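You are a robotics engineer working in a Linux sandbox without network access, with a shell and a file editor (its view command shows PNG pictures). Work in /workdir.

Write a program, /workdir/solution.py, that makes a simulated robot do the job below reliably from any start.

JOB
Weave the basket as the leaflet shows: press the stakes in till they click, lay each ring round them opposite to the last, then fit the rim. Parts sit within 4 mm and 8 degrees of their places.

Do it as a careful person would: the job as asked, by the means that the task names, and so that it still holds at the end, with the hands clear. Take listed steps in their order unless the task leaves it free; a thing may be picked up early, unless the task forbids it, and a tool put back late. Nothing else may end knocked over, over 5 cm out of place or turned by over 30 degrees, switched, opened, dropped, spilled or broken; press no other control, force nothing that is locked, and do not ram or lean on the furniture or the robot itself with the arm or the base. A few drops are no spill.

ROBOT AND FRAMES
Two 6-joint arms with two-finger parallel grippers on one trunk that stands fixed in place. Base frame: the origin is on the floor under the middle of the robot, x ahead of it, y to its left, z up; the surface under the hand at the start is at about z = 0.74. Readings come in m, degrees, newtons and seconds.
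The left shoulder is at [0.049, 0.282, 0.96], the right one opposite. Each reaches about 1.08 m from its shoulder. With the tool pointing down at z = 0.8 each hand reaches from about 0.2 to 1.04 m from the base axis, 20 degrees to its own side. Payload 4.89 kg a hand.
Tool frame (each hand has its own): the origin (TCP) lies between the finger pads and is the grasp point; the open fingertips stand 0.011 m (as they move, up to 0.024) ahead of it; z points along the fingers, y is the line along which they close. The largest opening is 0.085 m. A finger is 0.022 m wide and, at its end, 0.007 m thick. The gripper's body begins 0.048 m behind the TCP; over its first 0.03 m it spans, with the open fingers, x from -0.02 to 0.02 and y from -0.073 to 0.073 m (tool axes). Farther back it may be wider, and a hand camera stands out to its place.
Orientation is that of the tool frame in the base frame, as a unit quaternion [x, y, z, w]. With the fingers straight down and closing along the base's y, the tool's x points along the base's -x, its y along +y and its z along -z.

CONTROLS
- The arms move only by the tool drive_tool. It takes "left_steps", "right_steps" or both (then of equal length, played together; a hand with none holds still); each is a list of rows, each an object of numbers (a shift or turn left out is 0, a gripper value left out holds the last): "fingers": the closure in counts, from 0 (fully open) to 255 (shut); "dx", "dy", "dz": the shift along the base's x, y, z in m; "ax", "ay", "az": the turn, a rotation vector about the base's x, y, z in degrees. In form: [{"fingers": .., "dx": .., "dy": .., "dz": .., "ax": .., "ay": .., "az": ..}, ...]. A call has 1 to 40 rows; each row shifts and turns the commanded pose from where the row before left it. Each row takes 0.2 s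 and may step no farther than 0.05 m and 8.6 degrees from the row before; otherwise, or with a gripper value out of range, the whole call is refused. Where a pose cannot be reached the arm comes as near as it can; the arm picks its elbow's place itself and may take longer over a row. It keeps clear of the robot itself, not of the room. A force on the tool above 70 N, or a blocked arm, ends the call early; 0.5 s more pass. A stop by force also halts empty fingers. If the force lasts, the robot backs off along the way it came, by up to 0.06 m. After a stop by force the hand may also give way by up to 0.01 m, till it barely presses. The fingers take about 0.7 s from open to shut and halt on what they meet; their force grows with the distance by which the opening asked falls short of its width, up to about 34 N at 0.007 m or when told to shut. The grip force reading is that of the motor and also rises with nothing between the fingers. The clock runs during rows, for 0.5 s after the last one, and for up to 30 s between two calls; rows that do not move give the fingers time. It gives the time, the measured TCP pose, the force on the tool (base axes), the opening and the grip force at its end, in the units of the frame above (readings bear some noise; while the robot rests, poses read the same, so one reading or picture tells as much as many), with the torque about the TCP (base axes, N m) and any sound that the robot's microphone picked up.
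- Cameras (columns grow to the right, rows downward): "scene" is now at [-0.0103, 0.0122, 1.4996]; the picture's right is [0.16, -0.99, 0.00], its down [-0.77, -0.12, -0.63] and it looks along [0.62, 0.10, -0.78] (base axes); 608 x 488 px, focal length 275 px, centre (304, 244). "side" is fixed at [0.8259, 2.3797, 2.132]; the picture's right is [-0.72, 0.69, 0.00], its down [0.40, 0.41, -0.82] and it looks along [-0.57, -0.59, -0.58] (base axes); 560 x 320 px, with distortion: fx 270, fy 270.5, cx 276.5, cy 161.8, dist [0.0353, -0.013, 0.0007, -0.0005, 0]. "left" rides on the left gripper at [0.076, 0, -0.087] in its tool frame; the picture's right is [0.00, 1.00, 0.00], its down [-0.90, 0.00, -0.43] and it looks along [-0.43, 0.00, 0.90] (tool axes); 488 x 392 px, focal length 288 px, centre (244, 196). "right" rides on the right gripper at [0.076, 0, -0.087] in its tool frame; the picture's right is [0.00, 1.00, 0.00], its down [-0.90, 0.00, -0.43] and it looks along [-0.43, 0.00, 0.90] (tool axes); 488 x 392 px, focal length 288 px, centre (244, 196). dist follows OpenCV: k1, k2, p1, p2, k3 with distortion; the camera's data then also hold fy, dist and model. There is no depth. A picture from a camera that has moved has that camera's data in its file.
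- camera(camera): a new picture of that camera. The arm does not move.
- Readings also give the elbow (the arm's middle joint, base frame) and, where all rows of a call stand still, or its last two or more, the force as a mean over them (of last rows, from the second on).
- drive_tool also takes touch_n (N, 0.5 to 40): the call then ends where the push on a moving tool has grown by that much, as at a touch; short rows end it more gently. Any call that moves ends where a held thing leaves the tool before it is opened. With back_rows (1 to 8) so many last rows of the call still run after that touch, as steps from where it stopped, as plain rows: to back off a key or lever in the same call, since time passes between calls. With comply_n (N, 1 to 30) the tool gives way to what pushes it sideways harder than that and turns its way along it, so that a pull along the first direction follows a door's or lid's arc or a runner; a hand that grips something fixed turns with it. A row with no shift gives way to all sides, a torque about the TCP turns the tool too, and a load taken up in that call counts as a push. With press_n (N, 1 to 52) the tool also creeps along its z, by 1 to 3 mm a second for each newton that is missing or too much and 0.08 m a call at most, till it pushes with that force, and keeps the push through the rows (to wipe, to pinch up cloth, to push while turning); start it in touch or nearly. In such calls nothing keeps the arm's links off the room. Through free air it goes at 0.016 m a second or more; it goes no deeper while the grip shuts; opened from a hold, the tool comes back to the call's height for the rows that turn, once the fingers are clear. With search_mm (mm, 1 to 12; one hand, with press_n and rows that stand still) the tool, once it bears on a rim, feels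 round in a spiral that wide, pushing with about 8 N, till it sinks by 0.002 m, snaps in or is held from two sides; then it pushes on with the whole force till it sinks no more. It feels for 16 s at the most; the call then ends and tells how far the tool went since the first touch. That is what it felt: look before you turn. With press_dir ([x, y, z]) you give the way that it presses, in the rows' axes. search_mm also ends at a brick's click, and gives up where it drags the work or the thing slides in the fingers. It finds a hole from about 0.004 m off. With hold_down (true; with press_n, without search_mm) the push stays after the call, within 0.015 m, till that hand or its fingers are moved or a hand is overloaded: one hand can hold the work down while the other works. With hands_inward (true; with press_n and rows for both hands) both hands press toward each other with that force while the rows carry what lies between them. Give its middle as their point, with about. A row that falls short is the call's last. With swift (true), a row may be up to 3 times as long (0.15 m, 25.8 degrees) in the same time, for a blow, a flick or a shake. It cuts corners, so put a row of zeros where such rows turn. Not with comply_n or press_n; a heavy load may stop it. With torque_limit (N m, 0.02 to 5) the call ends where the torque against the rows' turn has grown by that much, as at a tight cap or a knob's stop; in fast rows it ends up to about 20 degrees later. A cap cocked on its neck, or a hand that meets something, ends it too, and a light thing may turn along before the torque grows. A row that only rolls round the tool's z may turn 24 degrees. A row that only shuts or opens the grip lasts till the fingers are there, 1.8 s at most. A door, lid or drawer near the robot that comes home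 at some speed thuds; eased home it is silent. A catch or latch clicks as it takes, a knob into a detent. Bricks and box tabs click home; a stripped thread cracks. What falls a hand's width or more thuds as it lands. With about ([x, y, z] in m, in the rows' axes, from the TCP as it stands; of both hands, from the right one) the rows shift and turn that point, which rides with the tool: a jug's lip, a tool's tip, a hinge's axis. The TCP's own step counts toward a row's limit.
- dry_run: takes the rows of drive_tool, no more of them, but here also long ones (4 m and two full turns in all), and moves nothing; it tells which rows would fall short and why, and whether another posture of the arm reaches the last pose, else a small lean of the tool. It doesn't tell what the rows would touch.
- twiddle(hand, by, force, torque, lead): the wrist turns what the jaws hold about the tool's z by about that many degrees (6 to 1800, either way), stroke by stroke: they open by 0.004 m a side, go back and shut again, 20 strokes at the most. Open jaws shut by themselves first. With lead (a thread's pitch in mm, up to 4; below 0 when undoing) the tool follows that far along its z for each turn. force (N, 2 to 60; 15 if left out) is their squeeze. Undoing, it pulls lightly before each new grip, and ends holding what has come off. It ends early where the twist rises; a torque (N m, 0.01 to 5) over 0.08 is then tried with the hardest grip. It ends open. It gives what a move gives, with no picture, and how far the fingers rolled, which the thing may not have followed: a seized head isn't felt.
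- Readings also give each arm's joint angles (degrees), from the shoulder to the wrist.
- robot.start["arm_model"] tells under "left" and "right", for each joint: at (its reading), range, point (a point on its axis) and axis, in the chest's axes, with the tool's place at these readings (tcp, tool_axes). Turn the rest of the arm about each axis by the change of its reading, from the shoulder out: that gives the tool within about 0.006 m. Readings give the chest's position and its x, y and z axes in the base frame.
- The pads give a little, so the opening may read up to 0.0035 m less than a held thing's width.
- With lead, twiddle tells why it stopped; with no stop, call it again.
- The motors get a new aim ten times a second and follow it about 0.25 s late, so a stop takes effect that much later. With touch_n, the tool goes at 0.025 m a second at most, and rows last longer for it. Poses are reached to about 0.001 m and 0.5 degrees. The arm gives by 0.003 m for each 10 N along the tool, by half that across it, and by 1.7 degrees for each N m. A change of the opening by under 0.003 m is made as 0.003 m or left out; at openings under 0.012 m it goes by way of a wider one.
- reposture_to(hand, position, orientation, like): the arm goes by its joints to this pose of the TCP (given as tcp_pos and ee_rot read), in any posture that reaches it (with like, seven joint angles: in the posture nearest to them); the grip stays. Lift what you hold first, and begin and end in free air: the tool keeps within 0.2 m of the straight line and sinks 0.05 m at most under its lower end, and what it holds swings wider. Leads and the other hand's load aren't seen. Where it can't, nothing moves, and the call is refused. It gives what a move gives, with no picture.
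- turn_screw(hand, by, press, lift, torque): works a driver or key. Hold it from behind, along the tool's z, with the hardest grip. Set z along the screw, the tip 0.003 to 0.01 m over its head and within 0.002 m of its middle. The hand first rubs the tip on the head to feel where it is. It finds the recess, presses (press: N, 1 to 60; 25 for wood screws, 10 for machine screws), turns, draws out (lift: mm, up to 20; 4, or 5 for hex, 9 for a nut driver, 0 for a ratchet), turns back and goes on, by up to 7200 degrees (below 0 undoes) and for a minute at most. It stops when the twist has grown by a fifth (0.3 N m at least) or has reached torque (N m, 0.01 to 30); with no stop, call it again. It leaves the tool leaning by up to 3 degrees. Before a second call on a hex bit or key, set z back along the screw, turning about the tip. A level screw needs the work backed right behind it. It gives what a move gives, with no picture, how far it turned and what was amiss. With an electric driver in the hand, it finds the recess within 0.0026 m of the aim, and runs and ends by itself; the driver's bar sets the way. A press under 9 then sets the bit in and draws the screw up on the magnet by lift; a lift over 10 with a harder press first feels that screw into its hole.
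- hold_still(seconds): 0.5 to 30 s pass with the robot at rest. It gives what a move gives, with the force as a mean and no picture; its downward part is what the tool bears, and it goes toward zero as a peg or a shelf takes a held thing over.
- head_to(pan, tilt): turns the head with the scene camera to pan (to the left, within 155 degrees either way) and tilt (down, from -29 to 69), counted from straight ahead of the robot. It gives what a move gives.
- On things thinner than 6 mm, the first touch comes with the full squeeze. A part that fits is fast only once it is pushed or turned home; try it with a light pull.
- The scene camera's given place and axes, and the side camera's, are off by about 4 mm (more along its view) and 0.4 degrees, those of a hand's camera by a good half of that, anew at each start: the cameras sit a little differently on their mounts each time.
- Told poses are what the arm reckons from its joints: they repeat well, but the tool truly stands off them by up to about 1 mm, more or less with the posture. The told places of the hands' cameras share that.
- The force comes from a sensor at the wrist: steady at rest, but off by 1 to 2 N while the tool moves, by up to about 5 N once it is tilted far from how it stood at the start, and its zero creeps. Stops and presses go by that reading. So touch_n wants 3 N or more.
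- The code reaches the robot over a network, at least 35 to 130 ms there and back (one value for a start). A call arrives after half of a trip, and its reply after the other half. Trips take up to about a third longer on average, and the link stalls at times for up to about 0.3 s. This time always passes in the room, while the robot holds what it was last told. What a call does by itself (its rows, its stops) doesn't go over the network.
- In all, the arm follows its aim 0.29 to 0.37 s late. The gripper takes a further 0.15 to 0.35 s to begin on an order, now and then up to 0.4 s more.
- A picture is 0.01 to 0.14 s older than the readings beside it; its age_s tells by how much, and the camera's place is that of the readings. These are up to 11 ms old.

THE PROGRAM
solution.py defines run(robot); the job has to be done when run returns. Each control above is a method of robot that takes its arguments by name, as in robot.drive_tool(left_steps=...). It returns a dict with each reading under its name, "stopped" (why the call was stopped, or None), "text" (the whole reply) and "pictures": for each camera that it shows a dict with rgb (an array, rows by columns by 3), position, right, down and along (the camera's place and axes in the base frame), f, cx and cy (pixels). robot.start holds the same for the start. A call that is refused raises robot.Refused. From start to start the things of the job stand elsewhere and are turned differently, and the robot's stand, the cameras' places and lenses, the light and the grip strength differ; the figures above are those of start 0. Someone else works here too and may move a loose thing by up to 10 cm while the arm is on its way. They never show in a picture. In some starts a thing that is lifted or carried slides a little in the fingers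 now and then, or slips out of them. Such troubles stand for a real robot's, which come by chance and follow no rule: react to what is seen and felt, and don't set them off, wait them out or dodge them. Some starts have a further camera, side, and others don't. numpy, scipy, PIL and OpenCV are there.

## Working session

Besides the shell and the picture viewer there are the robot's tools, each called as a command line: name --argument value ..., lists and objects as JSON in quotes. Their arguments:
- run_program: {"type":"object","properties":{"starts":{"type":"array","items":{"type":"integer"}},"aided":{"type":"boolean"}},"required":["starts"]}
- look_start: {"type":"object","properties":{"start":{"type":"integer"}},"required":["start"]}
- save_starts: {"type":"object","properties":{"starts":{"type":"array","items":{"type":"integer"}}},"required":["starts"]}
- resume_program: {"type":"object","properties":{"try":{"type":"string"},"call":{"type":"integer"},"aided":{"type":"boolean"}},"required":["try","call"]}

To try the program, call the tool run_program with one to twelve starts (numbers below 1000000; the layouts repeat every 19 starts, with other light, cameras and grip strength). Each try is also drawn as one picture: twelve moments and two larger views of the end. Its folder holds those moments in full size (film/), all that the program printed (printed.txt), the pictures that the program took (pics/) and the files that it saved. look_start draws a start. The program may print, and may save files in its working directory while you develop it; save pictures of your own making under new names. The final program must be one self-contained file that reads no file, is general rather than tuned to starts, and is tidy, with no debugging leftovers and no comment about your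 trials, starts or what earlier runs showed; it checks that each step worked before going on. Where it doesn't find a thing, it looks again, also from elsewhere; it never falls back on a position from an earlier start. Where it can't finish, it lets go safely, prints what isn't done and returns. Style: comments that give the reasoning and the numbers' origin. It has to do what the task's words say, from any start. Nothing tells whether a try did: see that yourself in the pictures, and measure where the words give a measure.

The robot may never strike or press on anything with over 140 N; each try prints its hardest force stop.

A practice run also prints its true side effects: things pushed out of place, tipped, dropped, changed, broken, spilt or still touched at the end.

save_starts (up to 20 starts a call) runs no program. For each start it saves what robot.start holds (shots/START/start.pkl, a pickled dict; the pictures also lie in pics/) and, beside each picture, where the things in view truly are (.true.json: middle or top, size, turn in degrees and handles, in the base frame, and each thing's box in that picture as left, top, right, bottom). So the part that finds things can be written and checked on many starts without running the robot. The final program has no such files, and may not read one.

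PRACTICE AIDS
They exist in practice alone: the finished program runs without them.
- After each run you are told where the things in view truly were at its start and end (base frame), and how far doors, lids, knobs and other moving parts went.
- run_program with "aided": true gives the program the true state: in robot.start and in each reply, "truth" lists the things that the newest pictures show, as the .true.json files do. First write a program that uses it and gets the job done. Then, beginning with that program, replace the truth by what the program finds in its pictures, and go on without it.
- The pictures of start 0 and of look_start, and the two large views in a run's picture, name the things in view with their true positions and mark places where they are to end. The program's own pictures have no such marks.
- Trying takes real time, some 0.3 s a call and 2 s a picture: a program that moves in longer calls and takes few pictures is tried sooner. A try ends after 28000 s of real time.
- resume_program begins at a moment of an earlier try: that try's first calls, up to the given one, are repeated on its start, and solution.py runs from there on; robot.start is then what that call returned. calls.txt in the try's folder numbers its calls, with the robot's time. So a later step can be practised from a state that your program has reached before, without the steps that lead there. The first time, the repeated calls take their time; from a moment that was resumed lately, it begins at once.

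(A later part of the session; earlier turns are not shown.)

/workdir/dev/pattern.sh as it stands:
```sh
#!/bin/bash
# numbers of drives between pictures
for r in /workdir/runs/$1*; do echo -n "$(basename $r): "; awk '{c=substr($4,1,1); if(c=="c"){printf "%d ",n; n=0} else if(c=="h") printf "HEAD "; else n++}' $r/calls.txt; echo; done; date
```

run_program --starts '[69,70,71,72,73,74,75]'

```text
start 69: the program ran to its end; ended at 629 s after 316 calls; force stops 0; side effects: none; picture: runs/030_start69/film.png
truly, at the start (base frame, m): orange wavy ring middle [0.485, 0.212, 0.745], turned -74.0 degrees; orange wavy ring middle [0.539, -0.149, 0.745], turned -51.0 degrees; white wavy ring middle [0.713, 0.385, 0.745], turned -83.0 degrees; green wavy ring middle [0.71, -0.022, 0.745], turned -52.0 degrees; green wavy ring middle [0.477, 0.046, 0.745], turned 130.0 degrees; white wavy ring middle [0.556, 0.366, 0.745], turned -67.0 degrees; orange wavy ring middle [0.689, -0.153, 0.745], turned -94.0 degrees; orange wavy ring middle [0.71, 0.258, 0.745], turned -45.0 degrees; basket rim middle [0.808, 0.118, 0.744], turned -88.0 degrees; rolled paper stake middle [0.808, -0.037, 0.802], turned 90.0 degrees; rolled paper stake middle [0.808, -0.077, 0.802], turned 90.0 degrees; rolled paper stake middle [0.808, -0.117, 0.802], turned 90.0 degrees; rolled paper stake middle [0.808, -0.157, 0.801], turned 90.0 degrees; rolled paper stake middle [0.852, -0.037, 0.802], turned 90.0 degrees; rolled paper stake middle [0.852, -0.077, 0.802], turned 90.0 degrees; rolled paper stake middle [0.852, -0.117, 0.802], turned 90.0 degrees
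truly, at the end (base frame, m): orange wavy ring middle [0.655, 0.117, 0.773], turned -89.0 degrees; orange wavy ring middle [0.655, 0.117, 0.832], turned -89.0 degrees; white wavy ring middle [0.656, 0.118, 0.822], turned -134.0 degrees; green wavy ring middle [0.655, 0.117, 0.813], turned -89.0 degrees; green wavy ring middle [0.656, 0.118, 0.803], turned 136.0 degrees; white wavy ring middle [0.654, 0.117, 0.793], turned -88.0 degrees; orange wavy ring middle [0.657, 0.118, 0.783], turned -134.0 degrees; orange wavy ring middle [0.655, 0.118, 0.842], turned -44.0 degrees; basket rim middle [0.655, 0.118, 0.851], turned -89.0 degrees; rolled paper stake middle [0.626, 0.146, 0.812], turned 76.0 degrees; rolled paper stake middle [0.654, 0.158, 0.812], turned 76.0 degrees; rolled paper stake middle [0.627, 0.089, 0.812], turned 91.0 degrees; rolled paper stake middle [0.656, 0.078, 0.812], turned 121.0 degrees; rolled paper stake middle [0.615, 0.117, 0.812], turned 167.0 degrees; rolled paper stake middle [0.683, 0.147, 0.812], turned 61.0 degrees; rolled paper stake middle [0.695, 0.119, 0.812], turned 76.0 degrees
Done: eight stakes clicked in; eight rings and the rim seen in their places.

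start 70: the program ran to its end; ended at 675 s after 350 calls; force stops 0; side effects: none; picture: runs/030_start70/film.png
truly, at the start (base frame, m): orange wavy ring middle [0.5, 0.116, 0.745], turned -132.0 degrees; orange wavy ring middle [0.47, -0.139, 0.745], turned -15.0 degrees; white wavy ring middle [0.726, 0.332, 0.745], turned -84.0 degrees; green wavy ring middle [0.71, -0.072, 0.745], turned -52.0 degrees; green wavy ring middle [0.59, -0.072, 0.745], turned -90.0 degrees; white wavy ring middle [0.52, 0.326, 0.745], turned -33.0 degrees; orange wavy ring middle [0.719, -0.192, 0.745], turned -90.0 degrees; orange wavy ring middle [0.746, 0.208, 0.745], turned -41.0 degrees; basket rim middle [0.81, 0.068, 0.744], turned -80.0 degrees; rolled paper stake middle [0.808, -0.087, 0.802], turned 90.0 degrees; rolled paper stake middle [0.808, -0.127, 0.802], turned 90.0 degrees; rolled paper stake middle [0.808, -0.167, 0.802], turned 90.0 degrees; rolled paper stake middle [0.808, -0.207, 0.801], turned 90.0 degrees; rolled paper stake middle [0.852, -0.087, 0.802], turned 90.0 degrees; rolled paper stake middle [0.852, -0.127, 0.802], turned 90.0 degrees; rolled paper stake middle [0.852, -0.167, 0.802], turned 90.0 degrees
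truly, at the end (base frame, m): orange wavy ring middle [0.655, 0.068, 0.842], turned -134.0 degrees; orange wavy ring middle [0.656, 0.067, 0.783], turned -45.0 degrees; white wavy ring middle [0.654, 0.068, 0.822], turned -134.0 degrees; green wavy ring middle [0.655, 0.067, 0.813], turned -89.0 degrees; green wavy ring middle [0.656, 0.068, 0.803], turned -44.0 degrees; white wavy ring middle [0.656, 0.066, 0.793], turned -89.0 degrees; orange wavy ring middle [0.656, 0.068, 0.773], turned -90.0 degrees; orange wavy ring middle [0.655, 0.067, 0.832], turned -89.0 degrees; basket rim middle [0.654, 0.067, 0.851], turned -45.0 degrees; rolled paper stake middle [0.626, 0.095, 0.812], turned 60.0 degrees; rolled paper stake middle [0.655, 0.107, 0.812], turned 150.0 degrees; rolled paper stake middle [0.627, 0.039, 0.812], turned -165.0 degrees; rolled paper stake middle [0.655, 0.027, 0.812], turned 120.0 degrees; rolled paper stake middle [0.615, 0.067, 0.812], turned 165.0 degrees; rolled paper stake middle [0.683, 0.096, 0.812], turned 165.0 degrees; rolled paper stake middle [0.695, 0.068, 0.812], turned -164.0 degrees
Done: eight stakes clicked in; eight rings and the rim seen in their places.

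start 71: the program ran to its end; ended at 701 s after 330 calls; force stops 0; side effects: none; picture: runs/030_start71/film.png
truly, at the start (base frame, m): orange wavy ring middle [0.606, 0.059, 0.745], turned -92.0 degrees; orange wavy ring middle [0.627, -0.254, 0.745], turned -30.0 degrees; white wavy ring middle [0.832, 0.28, 0.745], turned -86.0 degrees; green wavy ring middle [0.81, -0.122, 0.745], turned -52.0 degrees; green wavy ring middle [0.598, -0.097, 0.745], turned -108.0 degrees; white wavy ring middle [0.617, 0.248, 0.745], turned -33.0 degrees; orange wavy ring middle [0.796, -0.248, 0.745], turned -91.0 degrees; orange wavy ring middle [0.81, 0.158, 0.745], turned -45.0 degrees; basket rim middle [0.91, 0.018, 0.744], turned -80.0 degrees; rolled paper stake middle [0.908, -0.137, 0.802], turned 90.0 degrees; rolled paper stake middle [0.908, -0.177, 0.802], turned 90.0 degrees; rolled paper stake middle [0.908, -0.217, 0.802], turned 90.0 degrees; rolled paper stake middle [0.908, -0.257, 0.801], turned 90.0 degrees; rolled paper stake middle [0.952, -0.137, 0.802], turned 90.0 degrees; rolled paper stake middle [0.952, -0.177, 0.802], turned 90.0 degrees; rolled paper stake middle [0.952, -0.217, 0.802], turned 90.0 degrees
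truly, at the end (base frame, m): orange wavy ring middle [0.755, 0.018, 0.783], turned -136.0 degrees; orange wavy ring middle [0.755, 0.017, 0.773], turned -2.0 degrees; white wavy ring middle [0.755, 0.018, 0.822], turned -136.0 degrees; green wavy ring middle [0.756, 0.018, 0.803], turned -136.0 degrees; green wavy ring middle [0.755, 0.018, 0.813], turned -91.0 degrees; white wavy ring middle [0.756, 0.017, 0.793], turned -91.0 degrees; orange wavy ring middle [0.754, 0.018, 0.832], turned -91.0 degrees; orange wavy ring middle [0.755, 0.018, 0.842], turned -46.0 degrees; basket rim middle [0.755, 0.018, 0.851], turned -46.0 degrees; rolled paper stake middle [0.727, 0.047, 0.812], turned 134.0 degrees; rolled paper stake middle [0.755, 0.058, 0.812], turned 149.0 degrees; rolled paper stake middle [0.726, -0.01, 0.812], turned -165.0 degrees; rolled paper stake middle [0.754, -0.022, 0.812], turned 120.0 degrees; rolled paper stake middle [0.714, 0.018, 0.812], turned 134.0 degrees; rolled paper stake middle [0.783, 0.046, 0.812], turned -20.0 degrees; rolled paper stake middle [0.794, 0.017, 0.812], turned -166.0 degrees
Done: eight stakes clicked in; eight rings and the rim seen in their places.

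start 72: the program ran to its end; ended at 616 s after 321 calls; force stops 0; side effects: none; picture: runs/030_start72/film.png
truly, at the start (base frame, m): orange wavy ring middle [0.465, 0.29, 0.745], turned -84.0 degrees; orange wavy ring middle [0.54, -0.098, 0.745], turned -45.0 degrees; white wavy ring middle [0.675, 0.44, 0.745], turned -85.0 degrees; green wavy ring middle [0.66, 0.028, 0.745], turned -52.0 degrees; green wavy ring middle [0.447, 0.116, 0.745], turned -70.0 degrees; white wavy ring middle [0.48, 0.432, 0.745], turned -44.0 degrees; orange wavy ring middle [0.674, -0.1, 0.745], turned -97.0 degrees; orange wavy ring middle [0.721, 0.309, 0.745], turned -98.0 degrees; basket rim middle [0.76, 0.167, 0.744], turned -80.0 degrees; rolled paper stake middle [0.758, 0.012, 0.802], turned 90.0 degrees; rolled paper stake middle [0.758, -0.028, 0.802], turned 90.0 degrees; rolled paper stake middle [0.758, -0.068, 0.802], turned 90.0 degrees; rolled paper stake middle [0.758, -0.108, 0.801], turned 90.0 degrees; rolled paper stake middle [0.802, 0.012, 0.802], turned 90.0 degrees; rolled paper stake middle [0.802, -0.027, 0.802], turned 90.0 degrees; rolled paper stake middle [0.802, -0.067, 0.802], turned 90.0 degrees
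truly, at the end (base frame, m): orange wavy ring middle [0.605, 0.167, 0.842], turned -45.0 degrees; orange wavy ring middle [0.606, 0.167, 0.783], turned -45.0 degrees; white wavy ring middle [0.605, 0.168, 0.822], turned -44.0 degrees; green wavy ring middle [0.606, 0.168, 0.803], turned -45.0 degrees; green wavy ring middle [0.605, 0.169, 0.813], turned 0.0 degrees; white wavy ring middle [0.606, 0.167, 0.793], turned 0.0 degrees; orange wavy ring middle [0.606, 0.168, 0.773], turned -89.0 degrees; orange wavy ring middle [0.605, 0.168, 0.832], turned -180.0 degrees; basket rim middle [0.604, 0.167, 0.851], turned -44.0 degrees; rolled paper stake middle [0.576, 0.195, 0.812], turned 120.0 degrees; rolled paper stake middle [0.605, 0.207, 0.812], turned 135.0 degrees; rolled paper stake middle [0.577, 0.139, 0.812], turned 91.0 degrees; rolled paper stake middle [0.605, 0.127, 0.812], turned 120.0 degrees; rolled paper stake middle [0.565, 0.167, 0.812], turned -179.0 degrees; rolled paper stake middle [0.633, 0.195, 0.812], turned 91.0 degrees; rolled paper stake middle [0.645, 0.167, 0.812], turned 121.0 degrees
Done: eight stakes clicked in; eight rings and the rim seen in their places.

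start 73: the program ran to its end; ended at 674 s after 341 calls; force stops 0; side effects: none; picture: runs/030_start73/film.png
truly, at the start (base frame, m): orange wavy ring middle [0.549, 0.247, 0.745], turned -88.0 degrees; orange wavy ring middle [0.59, -0.147, 0.745], turned -45.0 degrees; white wavy ring middle [0.726, 0.378, 0.745], turned -90.0 degrees; green wavy ring middle [0.71, -0.022, 0.745], turned -52.0 degrees; green wavy ring middle [0.501, 0.068, 0.745], turned -107.0 degrees; white wavy ring middle [0.59, 0.383, 0.745], turned -38.0 degrees; orange wavy ring middle [0.714, -0.153, 0.745], turned -82.0 degrees; orange wavy ring middle [0.71, 0.258, 0.745], turned -45.0 degrees; basket rim middle [0.81, 0.118, 0.744], turned -80.0 degrees; rolled paper stake middle [0.808, -0.037, 0.802], turned 90.0 degrees; rolled paper stake middle [0.808, -0.077, 0.802], turned 90.0 degrees; rolled paper stake middle [0.808, -0.117, 0.802], turned 90.0 degrees; rolled paper stake middle [0.808, -0.157, 0.801], turned 90.0 degrees; rolled paper stake middle [0.852, -0.037, 0.802], turned 90.0 degrees; rolled paper stake middle [0.852, -0.077, 0.802], turned 90.0 degrees; rolled paper stake middle [0.852, -0.117, 0.802], turned 90.0 degrees
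truly, at the end (base frame, m): orange wavy ring middle [0.655, 0.118, 0.842], turned -46.0 degrees; orange wavy ring middle [0.656, 0.119, 0.773], turned -1.0 degrees; white wavy ring middle [0.655, 0.118, 0.822], turned -135.0 degrees; green wavy ring middle [0.655, 0.116, 0.803], turned -135.0 degrees; green wavy ring middle [0.655, 0.118, 0.813], turned -90.0 degrees; white wavy ring middle [0.656, 0.118, 0.793], turned 179.0 degrees; orange wavy ring middle [0.654, 0.117, 0.783], turned -44.0 degrees; orange wavy ring middle [0.655, 0.118, 0.832], turned -91.0 degrees; basket rim middle [0.655, 0.118, 0.851], turned -46.0 degrees; rolled paper stake middle [0.627, 0.146, 0.812], turned 74.0 degrees; rolled paper stake middle [0.655, 0.157, 0.812], turned 73.0 degrees; rolled paper stake middle [0.627, 0.089, 0.812], turned -166.0 degrees; rolled paper stake middle [0.655, 0.078, 0.812], turned 120.0 degrees; rolled paper stake middle [0.615, 0.118, 0.812], turned 164.0 degrees; rolled paper stake middle [0.684, 0.146, 0.812], turned 164.0 degrees; rolled paper stake middle [0.695, 0.117, 0.812], turned -165.0 degrees
Done: eight stakes clicked in; eight rings and the rim seen in their places.

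start 74: the program ran to its end; ended at 712 s after 370 calls; force stops 0; side effects: none; picture: runs/030_start74/film.png
truly, at the start (base frame, m): orange wavy ring middle [0.494, 0.091, 0.745], turned -130.0 degrees; orange wavy ring middle [0.492, -0.244, 0.745], turned -21.0 degrees; white wavy ring middle [0.71, 0.283, 0.745], turned -83.0 degrees; green wavy ring middle [0.71, -0.122, 0.745], turned -52.0 degrees; green wavy ring middle [0.496, -0.072, 0.745], turned -52.0 degrees; white wavy ring middle [0.534, 0.256, 0.745], turned -62.0 degrees; orange wavy ring middle [0.702, -0.243, 0.745], turned -91.0 degrees; orange wavy ring middle [0.71, 0.158, 0.745], turned -45.0 degrees; basket rim middle [0.81, 0.018, 0.744], turned -80.0 degrees; rolled paper stake middle [0.808, -0.137, 0.802], turned 90.0 degrees; rolled paper stake middle [0.808, -0.177, 0.802], turned 90.0 degrees; rolled paper stake middle [0.808, -0.217, 0.802], turned 90.0 degrees; rolled paper stake middle [0.808, -0.257, 0.801], turned 90.0 degrees; rolled paper stake middle [0.852, -0.137, 0.802], turned 90.0 degrees; rolled paper stake middle [0.852, -0.177, 0.802], turned 90.0 degrees; rolled paper stake middle [0.852, -0.217, 0.802], turned 90.0 degrees
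truly, at the end (base frame, m): orange wavy ring middle [0.655, 0.019, 0.773], turned -90.0 degrees; orange wavy ring middle [0.656, 0.017, 0.783], turned -44.0 degrees; white wavy ring middle [0.654, 0.018, 0.822], turned -45.0 degrees; green wavy ring middle [0.655, 0.017, 0.813], turned -90.0 degrees; green wavy ring middle [0.656, 0.018, 0.803], turned -46.0 degrees; white wavy ring middle [0.656, 0.017, 0.793], turned -91.0 degrees; orange wavy ring middle [0.654, 0.018, 0.842], turned -135.0 degrees; orange wavy ring middle [0.655, 0.018, 0.832], turned -90.0 degrees; basket rim middle [0.655, 0.018, 0.851], turned -91.0 degrees; rolled paper stake middle [0.627, 0.046, 0.812], turned 135.0 degrees; rolled paper stake middle [0.655, 0.057, 0.812], turned 149.0 degrees; rolled paper stake middle [0.626, -0.011, 0.812], turned -165.0 degrees; rolled paper stake middle [0.655, -0.023, 0.812], turned 119.0 degrees; rolled paper stake middle [0.615, 0.018, 0.812], turned 164.0 degrees; rolled paper stake middle [0.683, 0.045, 0.812], turned 164.0 degrees; rolled paper stake middle [0.695, 0.017, 0.812], turned 179.0 degrees
Done: eight stakes clicked in; eight rings and the rim seen in their places.

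start 75: the program ran to its end; ended at 681 s after 331 calls; force stops 0; side effects: none; picture: runs/030_start75/film.png
truly, at the start (base frame, m): orange wavy ring middle [0.489, 0.254, 0.745], turned -91.0 degrees; orange wavy ring middle [0.45, -0.146, 0.745], turned -20.0 degrees; white wavy ring middle [0.682, 0.39, 0.745], turned -84.0 degrees; green wavy ring middle [0.66, -0.022, 0.745], turned -52.0 degrees; green wavy ring middle [0.527, -0.012, 0.745], turned -90.0 degrees; white wavy ring middle [0.54, 0.383, 0.745], turned -38.0 degrees; orange wavy ring middle [0.653, -0.149, 0.745], turned -95.0 degrees; orange wavy ring middle [0.712, 0.257, 0.745], turned -35.0 degrees; basket rim middle [0.76, 0.118, 0.744], turned -80.0 degrees; rolled paper stake middle [0.758, -0.037, 0.802], turned 90.0 degrees; rolled paper stake middle [0.758, -0.077, 0.802], turned 90.0 degrees; rolled paper stake middle [0.758, -0.117, 0.802], turned 90.0 degrees; rolled paper stake middle [0.758, -0.157, 0.801], turned 90.0 degrees; rolled paper stake middle [0.802, -0.037, 0.802], turned 90.0 degrees; rolled paper stake middle [0.802, -0.077, 0.802], turned 90.0 degrees; rolled paper stake middle [0.802, -0.117, 0.802], turned 90.0 degrees
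truly, at the end (base frame, m): orange wavy ring middle [0.607, 0.118, 0.773], turned -88.0 degrees; orange wavy ring middle [0.607, 0.118, 0.783], turned 46.0 degrees; white wavy ring middle [0.606, 0.119, 0.822], turned -134.0 degrees; green wavy ring middle [0.606, 0.117, 0.813], turned -89.0 degrees; green wavy ring middle [0.607, 0.118, 0.803], turned -44.0 degrees; white wavy ring middle [0.606, 0.116, 0.793], turned -89.0 degrees; orange wavy ring middle [0.605, 0.118, 0.832], turned -179.0 degrees; orange wavy ring middle [0.605, 0.117, 0.842], turned -44.0 degrees; basket rim middle [0.605, 0.118, 0.851], turned -44.0 degrees; rolled paper stake middle [0.577, 0.145, 0.812], turned 76.0 degrees; rolled paper stake middle [0.605, 0.158, 0.812], turned 76.0 degrees; rolled paper stake middle [0.577, 0.089, 0.812], turned -164.0 degrees; rolled paper stake middle [0.606, 0.078, 0.812], turned 120.0 degrees; rolled paper stake middle [0.565, 0.117, 0.812], turned 165.0 degrees; rolled paper stake middle [0.633, 0.146, 0.812], turned -14.0 degrees; rolled paper stake middle [0.645, 0.118, 0.812], turned -164.0 degrees
Done: eight stakes clicked in; eight rings and the rim seen in their places.
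```

run_program --starts '[76,77,78,79,80,81]'

```text
start 76: the program ran to its end; ended at 679 s after 336 calls; force stops 0; side effects: none; picture: runs/031_start76/film.png
truly, at the start (base frame, m): orange wavy ring middle [0.413, 0.153, 0.745], turned -90.0 degrees; orange wavy ring middle [0.54, -0.148, 0.745], turned -45.0 degrees; white wavy ring middle [0.708, 0.388, 0.745], turned -82.0 degrees; green wavy ring middle [0.66, -0.022, 0.745], turned -52.0 degrees; green wavy ring middle [0.505, -0.016, 0.745], turned -96.0 degrees; white wavy ring middle [0.531, 0.283, 0.745], turned -3.0 degrees; orange wavy ring middle [0.66, -0.147, 0.745], turned -97.0 degrees; orange wavy ring middle [0.66, 0.257, 0.745], turned -45.0 degrees; basket rim middle [0.76, 0.117, 0.744], turned -80.0 degrees; rolled paper stake middle [0.758, -0.038, 0.802], turned 90.0 degrees; rolled paper stake middle [0.758, -0.078, 0.802], turned 90.0 degrees; rolled paper stake middle [0.758, -0.118, 0.802], turned 90.0 degrees; rolled paper stake middle [0.758, -0.158, 0.801], turned 90.0 degrees; rolled paper stake middle [0.802, -0.038, 0.802], turned 90.0 degrees; rolled paper stake middle [0.802, -0.077, 0.802], turned 90.0 degrees; rolled paper stake middle [0.802, -0.117, 0.802], turned 90.0 degrees
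truly, at the end (base frame, m): orange wavy ring middle [0.606, 0.117, 0.773], turned -90.0 degrees; orange wavy ring middle [0.607, 0.118, 0.783], turned -45.0 degrees; white wavy ring middle [0.605, 0.118, 0.822], turned -135.0 degrees; green wavy ring middle [0.604, 0.118, 0.813], turned -91.0 degrees; green wavy ring middle [0.606, 0.117, 0.803], turned -45.0 degrees; white wavy ring middle [0.607, 0.117, 0.793], turned -90.0 degrees; orange wavy ring middle [0.605, 0.118, 0.832], turned 180.0 degrees; orange wavy ring middle [0.605, 0.118, 0.842], turned -45.0 degrees; basket rim middle [0.605, 0.118, 0.851], turned -45.0 degrees; rolled paper stake middle [0.577, 0.146, 0.812], turned 75.0 degrees; rolled paper stake middle [0.606, 0.158, 0.812], turned 74.0 degrees; rolled paper stake middle [0.577, 0.09, 0.812], turned -165.0 degrees; rolled paper stake middle [0.605, 0.078, 0.812], turned 119.0 degrees; rolled paper stake middle [0.565, 0.118, 0.812], turned 165.0 degrees; rolled paper stake middle [0.634, 0.146, 0.812], turned 164.0 degrees; rolled paper stake middle [0.645, 0.117, 0.812], turned 164.0 degrees
Done: eight stakes clicked in; eight rings and the rim seen in their places.

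start 77: the program ran to its end; ended at 646 s after 318 calls; force stops 0; side effects: none; picture: runs/031_start77/film.png
truly, at the start (base frame, m): orange wavy ring middle [0.575, 0.146, 0.745], turned -78.0 degrees; orange wavy ring middle [0.59, -0.248, 0.745], turned -45.0 degrees; white wavy ring middle [0.71, 0.283, 0.745], turned -83.0 degrees; green wavy ring middle [0.71, -0.122, 0.745], turned -52.0 degrees; green wavy ring middle [0.493, -0.026, 0.745], turned -67.0 degrees; white wavy ring middle [0.59, 0.282, 0.745], turned -38.0 degrees; orange wavy ring middle [0.715, -0.25, 0.745], turned -97.0 degrees; orange wavy ring middle [0.71, 0.157, 0.745], turned -45.0 degrees; basket rim middle [0.81, 0.017, 0.744], turned -80.0 degrees; rolled paper stake middle [0.808, -0.138, 0.802], turned 90.0 degrees; rolled paper stake middle [0.808, -0.178, 0.802], turned 90.0 degrees; rolled paper stake middle [0.808, -0.218, 0.802], turned 90.0 degrees; rolled paper stake middle [0.808, -0.258, 0.801], turned 90.0 degrees; rolled paper stake middle [0.852, -0.138, 0.802], turned 90.0 degrees; rolled paper stake middle [0.852, -0.177, 0.802], turned 90.0 degrees; rolled paper stake middle [0.852, -0.217, 0.802], turned 90.0 degrees
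truly, at the end (base frame, m): orange wavy ring middle [0.656, 0.018, 0.773], turned -89.0 degrees; orange wavy ring middle [0.657, 0.017, 0.783], turned -46.0 degrees; white wavy ring middle [0.655, 0.017, 0.822], turned -44.0 degrees; green wavy ring middle [0.655, 0.018, 0.813], turned -89.0 degrees; green wavy ring middle [0.656, 0.018, 0.803], turned -44.0 degrees; white wavy ring middle [0.657, 0.016, 0.793], turned -1.0 degrees; orange wavy ring middle [0.655, 0.018, 0.832], turned -89.0 degrees; orange wavy ring middle [0.655, 0.018, 0.842], turned -44.0 degrees; basket rim middle [0.655, 0.018, 0.851], turned -44.0 degrees; rolled paper stake middle [0.627, 0.045, 0.812], turned 136.0 degrees; rolled paper stake middle [0.655, 0.057, 0.812], turned 151.0 degrees; rolled paper stake middle [0.628, -0.011, 0.812], turned -165.0 degrees; rolled paper stake middle [0.656, -0.023, 0.812], turned 120.0 degrees; rolled paper stake middle [0.616, 0.017, 0.812], turned 166.0 degrees; rolled paper stake middle [0.683, 0.046, 0.812], turned -14.0 degrees; rolled paper stake middle [0.696, 0.018, 0.812], turned -164.0 degrees
Done: eight stakes clicked in; eight rings and the rim seen in their places.

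start 78: the program ran to its end; ended at 1121 s after 551 calls; force stops 0; side effects: none; picture: runs/031_start78/film.png
truly, at the start (base frame, m): orange wavy ring middle [0.482, 0.222, 0.745], turned -101.0 degrees; orange wavy ring middle [0.54, -0.148, 0.745], turned -45.0 degrees; white wavy ring middle [0.66, 0.383, 0.745], turned -83.0 degrees; green wavy ring middle [0.66, -0.022, 0.745], turned -52.0 degrees; green wavy ring middle [0.474, 0.01, 0.745], turned -79.0 degrees; white wavy ring middle [0.531, 0.37, 0.745], turned -52.0 degrees; orange wavy ring middle [0.66, -0.147, 0.745], turned -97.0 degrees; orange wavy ring middle [0.66, 0.257, 0.745], turned -45.0 degrees; basket rim middle [0.757, 0.119, 0.744], turned -83.0 degrees; rolled paper stake middle [0.758, -0.038, 0.802], turned 90.0 degrees; rolled paper stake middle [0.758, -0.078, 0.802], turned 90.0 degrees; rolled paper stake middle [0.758, -0.118, 0.802], turned 90.0 degrees; rolled paper stake middle [0.758, -0.158, 0.801], turned 90.0 degrees; rolled paper stake middle [0.802, -0.038, 0.802], turned 90.0 degrees; rolled paper stake middle [0.802, -0.077, 0.802], turned 90.0 degrees; rolled paper stake middle [0.802, -0.117, 0.802], turned 90.0 degrees
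truly, at the end (base frame, m): orange wavy ring middle [0.605, 0.116, 0.783], turned 156.0 degrees; orange wavy ring middle [0.606, 0.119, 0.773], turned 22.0 degrees; white wavy ring middle [0.605, 0.118, 0.822], turned 156.0 degrees; green wavy ring middle [0.606, 0.117, 0.803], turned -115.0 degrees; green wavy ring middle [0.606, 0.117, 0.813], turned -69.0 degrees; white wavy ring middle [0.606, 0.117, 0.793], turned -68.0 degrees; orange wavy ring middle [0.606, 0.118, 0.832], turned -160.0 degrees; orange wavy ring middle [0.605, 0.117, 0.842], turned -25.0 degrees; basket rim middle [0.606, 0.118, 0.851], turned -69.0 degrees; rolled paper stake middle [0.568, 0.134, 0.812], turned 96.0 degrees; rolled paper stake middle [0.591, 0.155, 0.812], turned 95.0 degrees; rolled paper stake middle [0.589, 0.081, 0.812], turned 111.0 degrees; rolled paper stake middle [0.641, 0.101, 0.812], turned -174.0 degrees; rolled paper stake middle [0.568, 0.103, 0.812], turned -174.0 degrees; rolled paper stake middle [0.621, 0.154, 0.812], turned 82.0 degrees; rolled paper stake middle [0.642, 0.132, 0.812], turned -145.0 degrees
Done: eight stakes clicked in; eight rings and the rim seen in their places.

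start 79: the program ran to its end; ended at 707 s after 351 calls; force stops 0; side effects: none; picture: runs/031_start79/film.png
truly, at the start (base frame, m): orange wavy ring middle [0.623, 0.255, 0.745], turned -87.0 degrees; orange wavy ring middle [0.64, -0.148, 0.745], turned -45.0 degrees; white wavy ring middle [0.76, 0.389, 0.745], turned -84.0 degrees; green wavy ring middle [0.76, -0.022, 0.745], turned -52.0 degrees; green wavy ring middle [0.533, 0.017, 0.745], turned -63.0 degrees; white wavy ring middle [0.64, 0.382, 0.745], turned -38.0 degrees; orange wavy ring middle [0.76, -0.147, 0.745], turned -97.0 degrees; orange wavy ring middle [0.782, 0.256, 0.745], turned -61.0 degrees; basket rim middle [0.857, 0.112, 0.744], turned -90.0 degrees; rolled paper stake middle [0.858, -0.038, 0.802], turned 90.0 degrees; rolled paper stake middle [0.858, -0.078, 0.802], turned 90.0 degrees; rolled paper stake middle [0.858, -0.118, 0.802], turned 90.0 degrees; rolled paper stake middle [0.858, -0.158, 0.801], turned 90.0 degrees; rolled paper stake middle [0.902, -0.038, 0.802], turned 90.0 degrees; rolled paper stake middle [0.902, -0.077, 0.802], turned 90.0 degrees; rolled paper stake middle [0.902, -0.117, 0.802], turned 90.0 degrees
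truly, at the end (base frame, m): orange wavy ring middle [0.704, 0.117, 0.842], turned -45.0 degrees; orange wavy ring middle [0.707, 0.117, 0.773], turned -1.0 degrees; white wavy ring middle [0.705, 0.117, 0.822], turned -46.0 degrees; green wavy ring middle [0.706, 0.117, 0.803], turned -45.0 degrees; green wavy ring middle [0.705, 0.117, 0.813], turned -90.0 degrees; white wavy ring middle [0.706, 0.116, 0.793], turned 180.0 degrees; orange wavy ring middle [0.707, 0.117, 0.783], turned -135.0 degrees; orange wavy ring middle [0.705, 0.117, 0.832], turned -90.0 degrees; basket rim middle [0.705, 0.117, 0.851], turned -45.0 degrees; rolled paper stake middle [0.677, 0.145, 0.812], turned 60.0 degrees; rolled paper stake middle [0.706, 0.157, 0.812], turned 150.0 degrees; rolled paper stake middle [0.677, 0.089, 0.812], turned -165.0 degrees; rolled paper stake middle [0.705, 0.077, 0.812], turned 120.0 degrees; rolled paper stake middle [0.665, 0.117, 0.812], turned 164.0 degrees; rolled paper stake middle [0.734, 0.145, 0.812], turned 165.0 degrees; rolled paper stake middle [0.745, 0.117, 0.812], turned -165.0 degrees
Done: eight stakes clicked in; eight rings and the rim seen in their places.

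start 80: the program ran to its end; ended at 662 s after 323 calls; force stops 0; side effects: none; picture: runs/031_start80/film.png
truly, at the start (base frame, m): orange wavy ring middle [0.532, 0.239, 0.745], turned -84.0 degrees; orange wavy ring middle [0.59, -0.148, 0.745], turned -45.0 degrees; white wavy ring middle [0.71, 0.383, 0.745], turned -83.0 degrees; green wavy ring middle [0.71, -0.022, 0.745], turned -52.0 degrees; green wavy ring middle [0.501, 0.021, 0.745], turned -70.0 degrees; white wavy ring middle [0.549, 0.378, 0.745], turned -47.0 degrees; orange wavy ring middle [0.71, -0.147, 0.745], turned -97.0 degrees; orange wavy ring middle [0.712, 0.257, 0.745], turned -46.0 degrees; basket rim middle [0.81, 0.117, 0.744], turned -80.0 degrees; rolled paper stake middle [0.808, -0.038, 0.802], turned 90.0 degrees; rolled paper stake middle [0.808, -0.078, 0.802], turned 90.0 degrees; rolled paper stake middle [0.808, -0.118, 0.802], turned 90.0 degrees; rolled paper stake middle [0.808, -0.158, 0.801], turned 90.0 degrees; rolled paper stake middle [0.852, -0.038, 0.802], turned 90.0 degrees; rolled paper stake middle [0.852, -0.077, 0.802], turned 90.0 degrees; rolled paper stake middle [0.852, -0.117, 0.802], turned 90.0 degrees
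truly, at the end (base frame, m): orange wavy ring middle [0.656, 0.118, 0.832], turned -92.0 degrees; orange wavy ring middle [0.656, 0.117, 0.783], turned -47.0 degrees; white wavy ring middle [0.655, 0.118, 0.822], turned -136.0 degrees; green wavy ring middle [0.656, 0.118, 0.803], turned -47.0 degrees; green wavy ring middle [0.655, 0.117, 0.813], turned -91.0 degrees; white wavy ring middle [0.656, 0.117, 0.793], turned -92.0 degrees; orange wavy ring middle [0.656, 0.118, 0.773], turned -91.0 degrees; orange wavy ring middle [0.655, 0.118, 0.842], turned -47.0 degrees; basket rim middle [0.656, 0.117, 0.851], turned -46.0 degrees; rolled paper stake middle [0.628, 0.146, 0.812], turned 74.0 degrees; rolled paper stake middle [0.656, 0.157, 0.812], turned 74.0 degrees; rolled paper stake middle [0.626, 0.089, 0.812], turned -167.0 degrees; rolled paper stake middle [0.654, 0.077, 0.812], turned 118.0 degrees; rolled paper stake middle [0.615, 0.118, 0.812], turned 164.0 degrees; rolled paper stake middle [0.684, 0.145, 0.812], turned 165.0 degrees; rolled paper stake middle [0.695, 0.116, 0.812], turned -166.0 degrees
Done: eight stakes clicked in; eight rings and the rim seen in their places.

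start 81: the program ran to its end; ended at 687 s after 333 calls; force stops 0; side effects: none; picture: runs/031_start81/film.png
truly, at the start (base frame, m): orange wavy ring middle [0.669, 0.151, 0.745], turned -92.0 degrees; orange wavy ring middle [0.69, -0.247, 0.745], turned -45.0 degrees; white wavy ring middle [0.881, 0.291, 0.745], turned -93.0 degrees; green wavy ring middle [0.81, -0.122, 0.745], turned -52.0 degrees; green wavy ring middle [0.583, -0.048, 0.745], turned -111.0 degrees; white wavy ring middle [0.69, 0.283, 0.745], turned -38.0 degrees; orange wavy ring middle [0.81, -0.247, 0.745], turned -97.0 degrees; orange wavy ring middle [0.834, 0.17, 0.745], turned 13.0 degrees; basket rim middle [0.895, 0.021, 0.744], turned -80.0 degrees; rolled paper stake middle [0.908, -0.137, 0.802], turned 90.0 degrees; rolled paper stake middle [0.908, -0.177, 0.802], turned 90.0 degrees; rolled paper stake middle [0.908, -0.217, 0.802], turned 90.0 degrees; rolled paper stake middle [0.908, -0.257, 0.801], turned 90.0 degrees; rolled paper stake middle [0.952, -0.137, 0.802], turned 90.0 degrees; rolled paper stake middle [0.952, -0.177, 0.802], turned 90.0 degrees; rolled paper stake middle [0.952, -0.217, 0.802], turned 90.0 degrees
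truly, at the end (base frame, m): orange wavy ring middle [0.756, 0.018, 0.773], turned -90.0 degrees; orange wavy ring middle [0.757, 0.018, 0.783], turned -46.0 degrees; white wavy ring middle [0.755, 0.018, 0.822], turned -136.0 degrees; green wavy ring middle [0.756, 0.018, 0.803], turned -46.0 degrees; green wavy ring middle [0.755, 0.019, 0.813], turned -91.0 degrees; white wavy ring middle [0.756, 0.018, 0.793], turned -91.0 degrees; orange wavy ring middle [0.754, 0.018, 0.832], turned -91.0 degrees; orange wavy ring middle [0.754, 0.017, 0.842], turned 44.0 degrees; basket rim middle [0.755, 0.018, 0.851], turned -46.0 degrees; rolled paper stake middle [0.727, 0.046, 0.812], turned 134.0 degrees; rolled paper stake middle [0.755, 0.057, 0.812], turned 149.0 degrees; rolled paper stake middle [0.726, -0.01, 0.812], turned -166.0 degrees; rolled paper stake middle [0.754, -0.023, 0.812], turned 118.0 degrees; rolled paper stake middle [0.715, 0.018, 0.812], turned 164.0 degrees; rolled paper stake middle [0.783, 0.045, 0.812], turned -18.0 degrees; rolled paper stake middle [0.795, 0.017, 0.812], turned -166.0 degrees
Done: eight stakes clicked in; eight rings and the rim seen in their places.
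```

```bash
cd /workdir && dev/pattern.sh 030; dev/pattern.sh 031; cat dev/sheet.py; python - <<'E'
import glob, cv2, numpy as np
T=[]
for r in sorted(glob.glob('runs/029_*')+glob.glob('runs/03[01]_*')):
    f=sorted(glob.glob(r+'/pics/*.png'), key=lambda f:int(f.split('/')[-1].split('_')[0]))[-1]
    im=cv2.imread(f)[86:326,124:364].copy(); im=cv2.resize(im,(300,300)); cv2.putText(im,r[-2:],(4,22),0,.8,(0,255,255),2); T.append(im)
T+=[T[0]*0]*(-len(T)%5)
cv2.imwrite('v/ends.png',np.vstack([np.hstack(T[i:i+5]) for i in range(0,len(T),5)]))
E
ls runs/031_start78/pics/*.png | xargs -n1 basename | tr '\n' ' '
```

```text
030_start69: 2 1 1 1 1 1 1 2 2 1 1 1 1 1 2 1 8 12 15 15 13 13 15 14 7 7 6 2 7 6 2 7 6 2 7 6 2 7 6 2 6 6 2 7 6 2 7 5 2 7 6 
030_start70: 2 1 1 1 1 1 1 2 2 1 1 1 1 1 2 1 6 12 15 9 1 1 1 12 12 1 1 1 13 16 13 15 6 7 6 2 7 6 3 7 6 2 7 6 2 7 6 2 7 6 2 7 6 2 7 6 2 7 6 
030_start71: 2 1 1 1 1 1 1 2 2 1 1 1 1 1 2 1 8 16 13 12 15 11 12 15 8 1 1 1 9 7 6 2 7 6 3 5 5 2 5 6 2 7 6 2 7 6 3 7 5 3 7 6 2 8 6 
030_start72: 2 1 1 1 1 1 1 2 2 1 1 1 1 1 2 1 9 15 13 16 15 11 13 16 6 7 6 2 7 6 2 8 6 2 7 6 2 7 6 2 7 6 2 7 6 2 7 6 2 7 6 
030_start73: 2 1 1 1 1 1 1 2 2 1 1 1 1 1 2 1 8 14 13 12 1 1 1 14 13 15 15 15 9 7 6 2 7 6 3 8 6 2 7 6 2 7 6 2 7 6 2 7 6 2 7 6 2 5 6 
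030_start74: 2 1 1 1 1 1 1 2 2 1 1 1 1 1 2 1 8 15 15 9 1 1 1 12 13 15 11 1 1 1 15 12 10 1 1 1 8 7 6 2 7 6 3 7 6 2 7 6 2 7 6 2 7 6 2 6 5 3 7 6 2 7 6 
030_start75: 2 1 1 1 1 1 1 2 2 1 1 1 1 1 2 1 8 15 13 11 1 1 1 13 15 12 10 15 9 7 5 2 7 6 2 5 6 2 7 6 2 7 6 2 7 6 2 7 6 2 7 6 2 7 6 
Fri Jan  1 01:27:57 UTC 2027
031_start76: 2 1 1 1 1 1 1 2 2 1 1 1 1 1 2 1 8 15 15 15 10 1 1 1 14 15 12 16 7 5 6 2 7 6 2 7 6 2 5 6 2 7 6 2 7 6 2 7 6 2 7 6 2 7 6 
031_start77: 2 1 1 1 1 1 1 2 2 1 1 1 1 1 2 1 8 13 15 13 15 15 13 16 6 7 6 2 7 6 3 7 6 2 7 6 2 7 5 2 7 5 3 7 6 2 7 6 2 5 6 
031_start78: 2 1 1 1 1 1 1 2 2 1 1 1 1 1 2 1 8 16 14 7 1 1 1 14 13 16 4 1 1 1 6 9 9 9 9 7 9 6 6 9 9 6 6 6 9 6 12 1 1 1 1 2 9 1 1 1 1 2 8 5 1 1 1 12 15 8 7 6 3 7 6 2 7 6 2 7 6 2 7 6 2 7 6 2 7 6 2 7 6 2 7 6 
031_start79: 2 1 1 1 1 1 1 2 2 1 1 1 1 1 2 1 8 13 14 9 1 1 1 13 10 1 1 1 13 15 13 13 6 2 1 7 6 2 7 6 3 7 6 2 7 6 2 7 6 2 7 6 2 5 6 2 7 6 2 7 6 
031_start80: 2 1 1 1 1 1 1 2 2 1 1 1 1 1 2 1 8 14 16 15 15 13 11 13 8 7 6 2 2 1 5 6 3 7 6 2 7 6 2 7 6 2 7 6 2 7 6 2 7 5 2 8 6 
031_start81: 2 1 1 1 1 1 1 2 2 1 1 1 1 1 2 1 8 12 11 10 1 1 1 15 13 14 12 13 9 7 6 2 7 6 3 7 6 3 7 6 2 7 6 3 5 6 3 7 6 3 7 6 2 7 6 
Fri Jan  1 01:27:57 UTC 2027
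import cv2, numpy as np, glob, sys
r,a,b=sys.argv[1],int(sys.argv[2]),int(sys.argv[3]); n=int(sys.argv[4]) if len(sys.argv)>4 else 7
P=[p for p in sorted(glob.glob(f'/workdir/runs/{r}/pics/*.png')) if a<=int(p.split('/')[-1].split('_')[0])<=b]
w=1600//n; im=[cv2.resize(cv2.imread(p),(w,int(w*.8)),interpolation=cv2.INTER_AREA) for p in P]
for i,p in zip(im,P): cv2.putText(i,p.split('/')[-1][:5],(2,12),0,0.45,(0,0,255),1)
im+= [im[0]*0]*(-len(im)%n)
cv2.imwrite('/workdir/v/sheet.png',np.vstack([np.hstack(im[i:i+n]) for i in range(0,len(im),n)]))
000_left.png 000_right.png 000_scene.png 000_side.png 004_scene.png 006_left.png 009_left.png 011_left.png 014_left.png 016_left.png 019_left.png 023_left.png 027_right.png 029_right.png 032_right.png 034_right.png 037_right.png 039_right.png 043_right.png 045_right.png 057_right.png 079_right.png 097_right.png 106_right.png 109_right.png 111_right.png 113_right.png 132_left.png 148_left.png 167_left.png 173_left.png 175_left.png 177_left.png 179_left.png 187_left.png 198_left.png 209_left.png 220_left.png 231_left.png 240_left.png 251_left.png 259_left.png 267_left.png 277_left.png 288_left.png 296_left.png 303_left.png 311_left.png 322_left.png 329_left.png 343_left.png 345_left.png 348_left.png 350_left.png 352_left.png 355_right.png 366_left.png 368_left.png 370_left.png 372_left.png 374_left.png 378_right.png 387_right.png 394_right.png 396_right.png 398_right.png 400_right.png 414_right.png 430_right.png 440_right.png 448_right.png 455_right.png 460_left.png 468_left.png 475_left.png 478_left.png 487_left.png 494_left.png 497_left.png 505_left.png 513_left.png 516_left.png 524_left.png 531_left.png 534_left.png 543_left.png 550_left.png 553_left.png 561_left.png 569_left.png 572_left.png 580_left.png 587_left.png 590_left.png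 599_left.png 606_left.png 
```

View /workdir/v/ends.png

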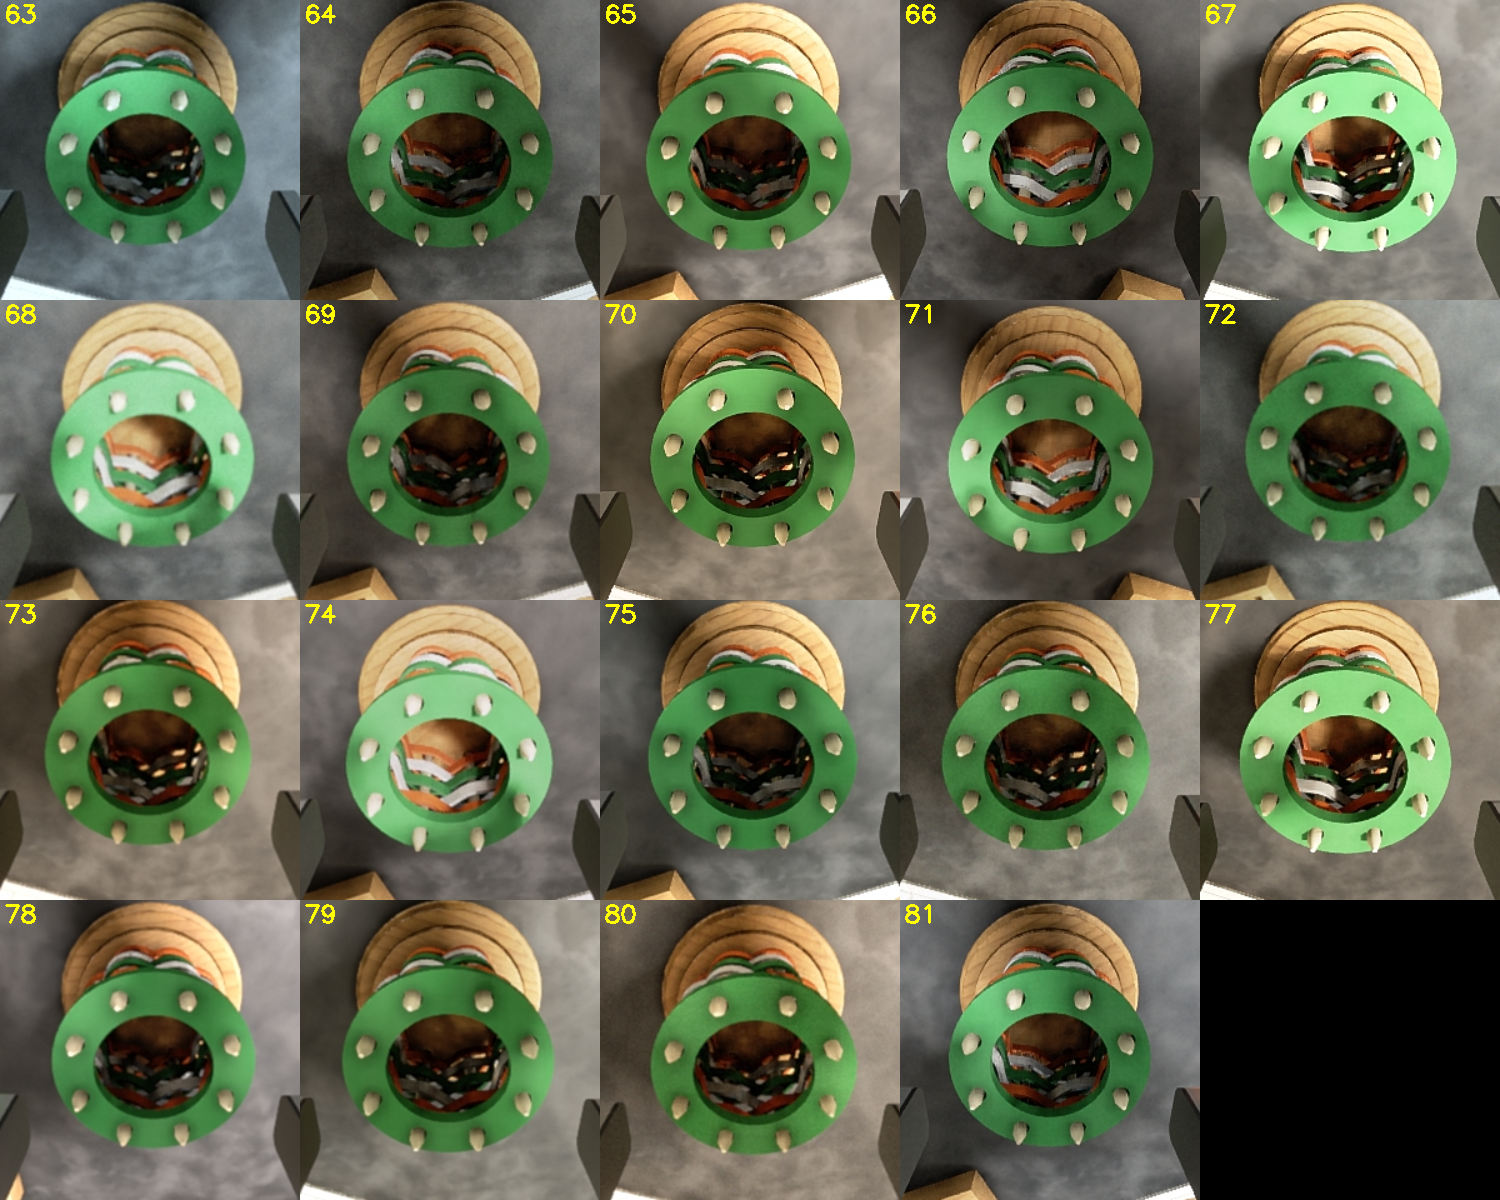

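```bash
cd /workdir && python dev/sheet.py 031_start78 148 400 7
```

```text
(no output)
```

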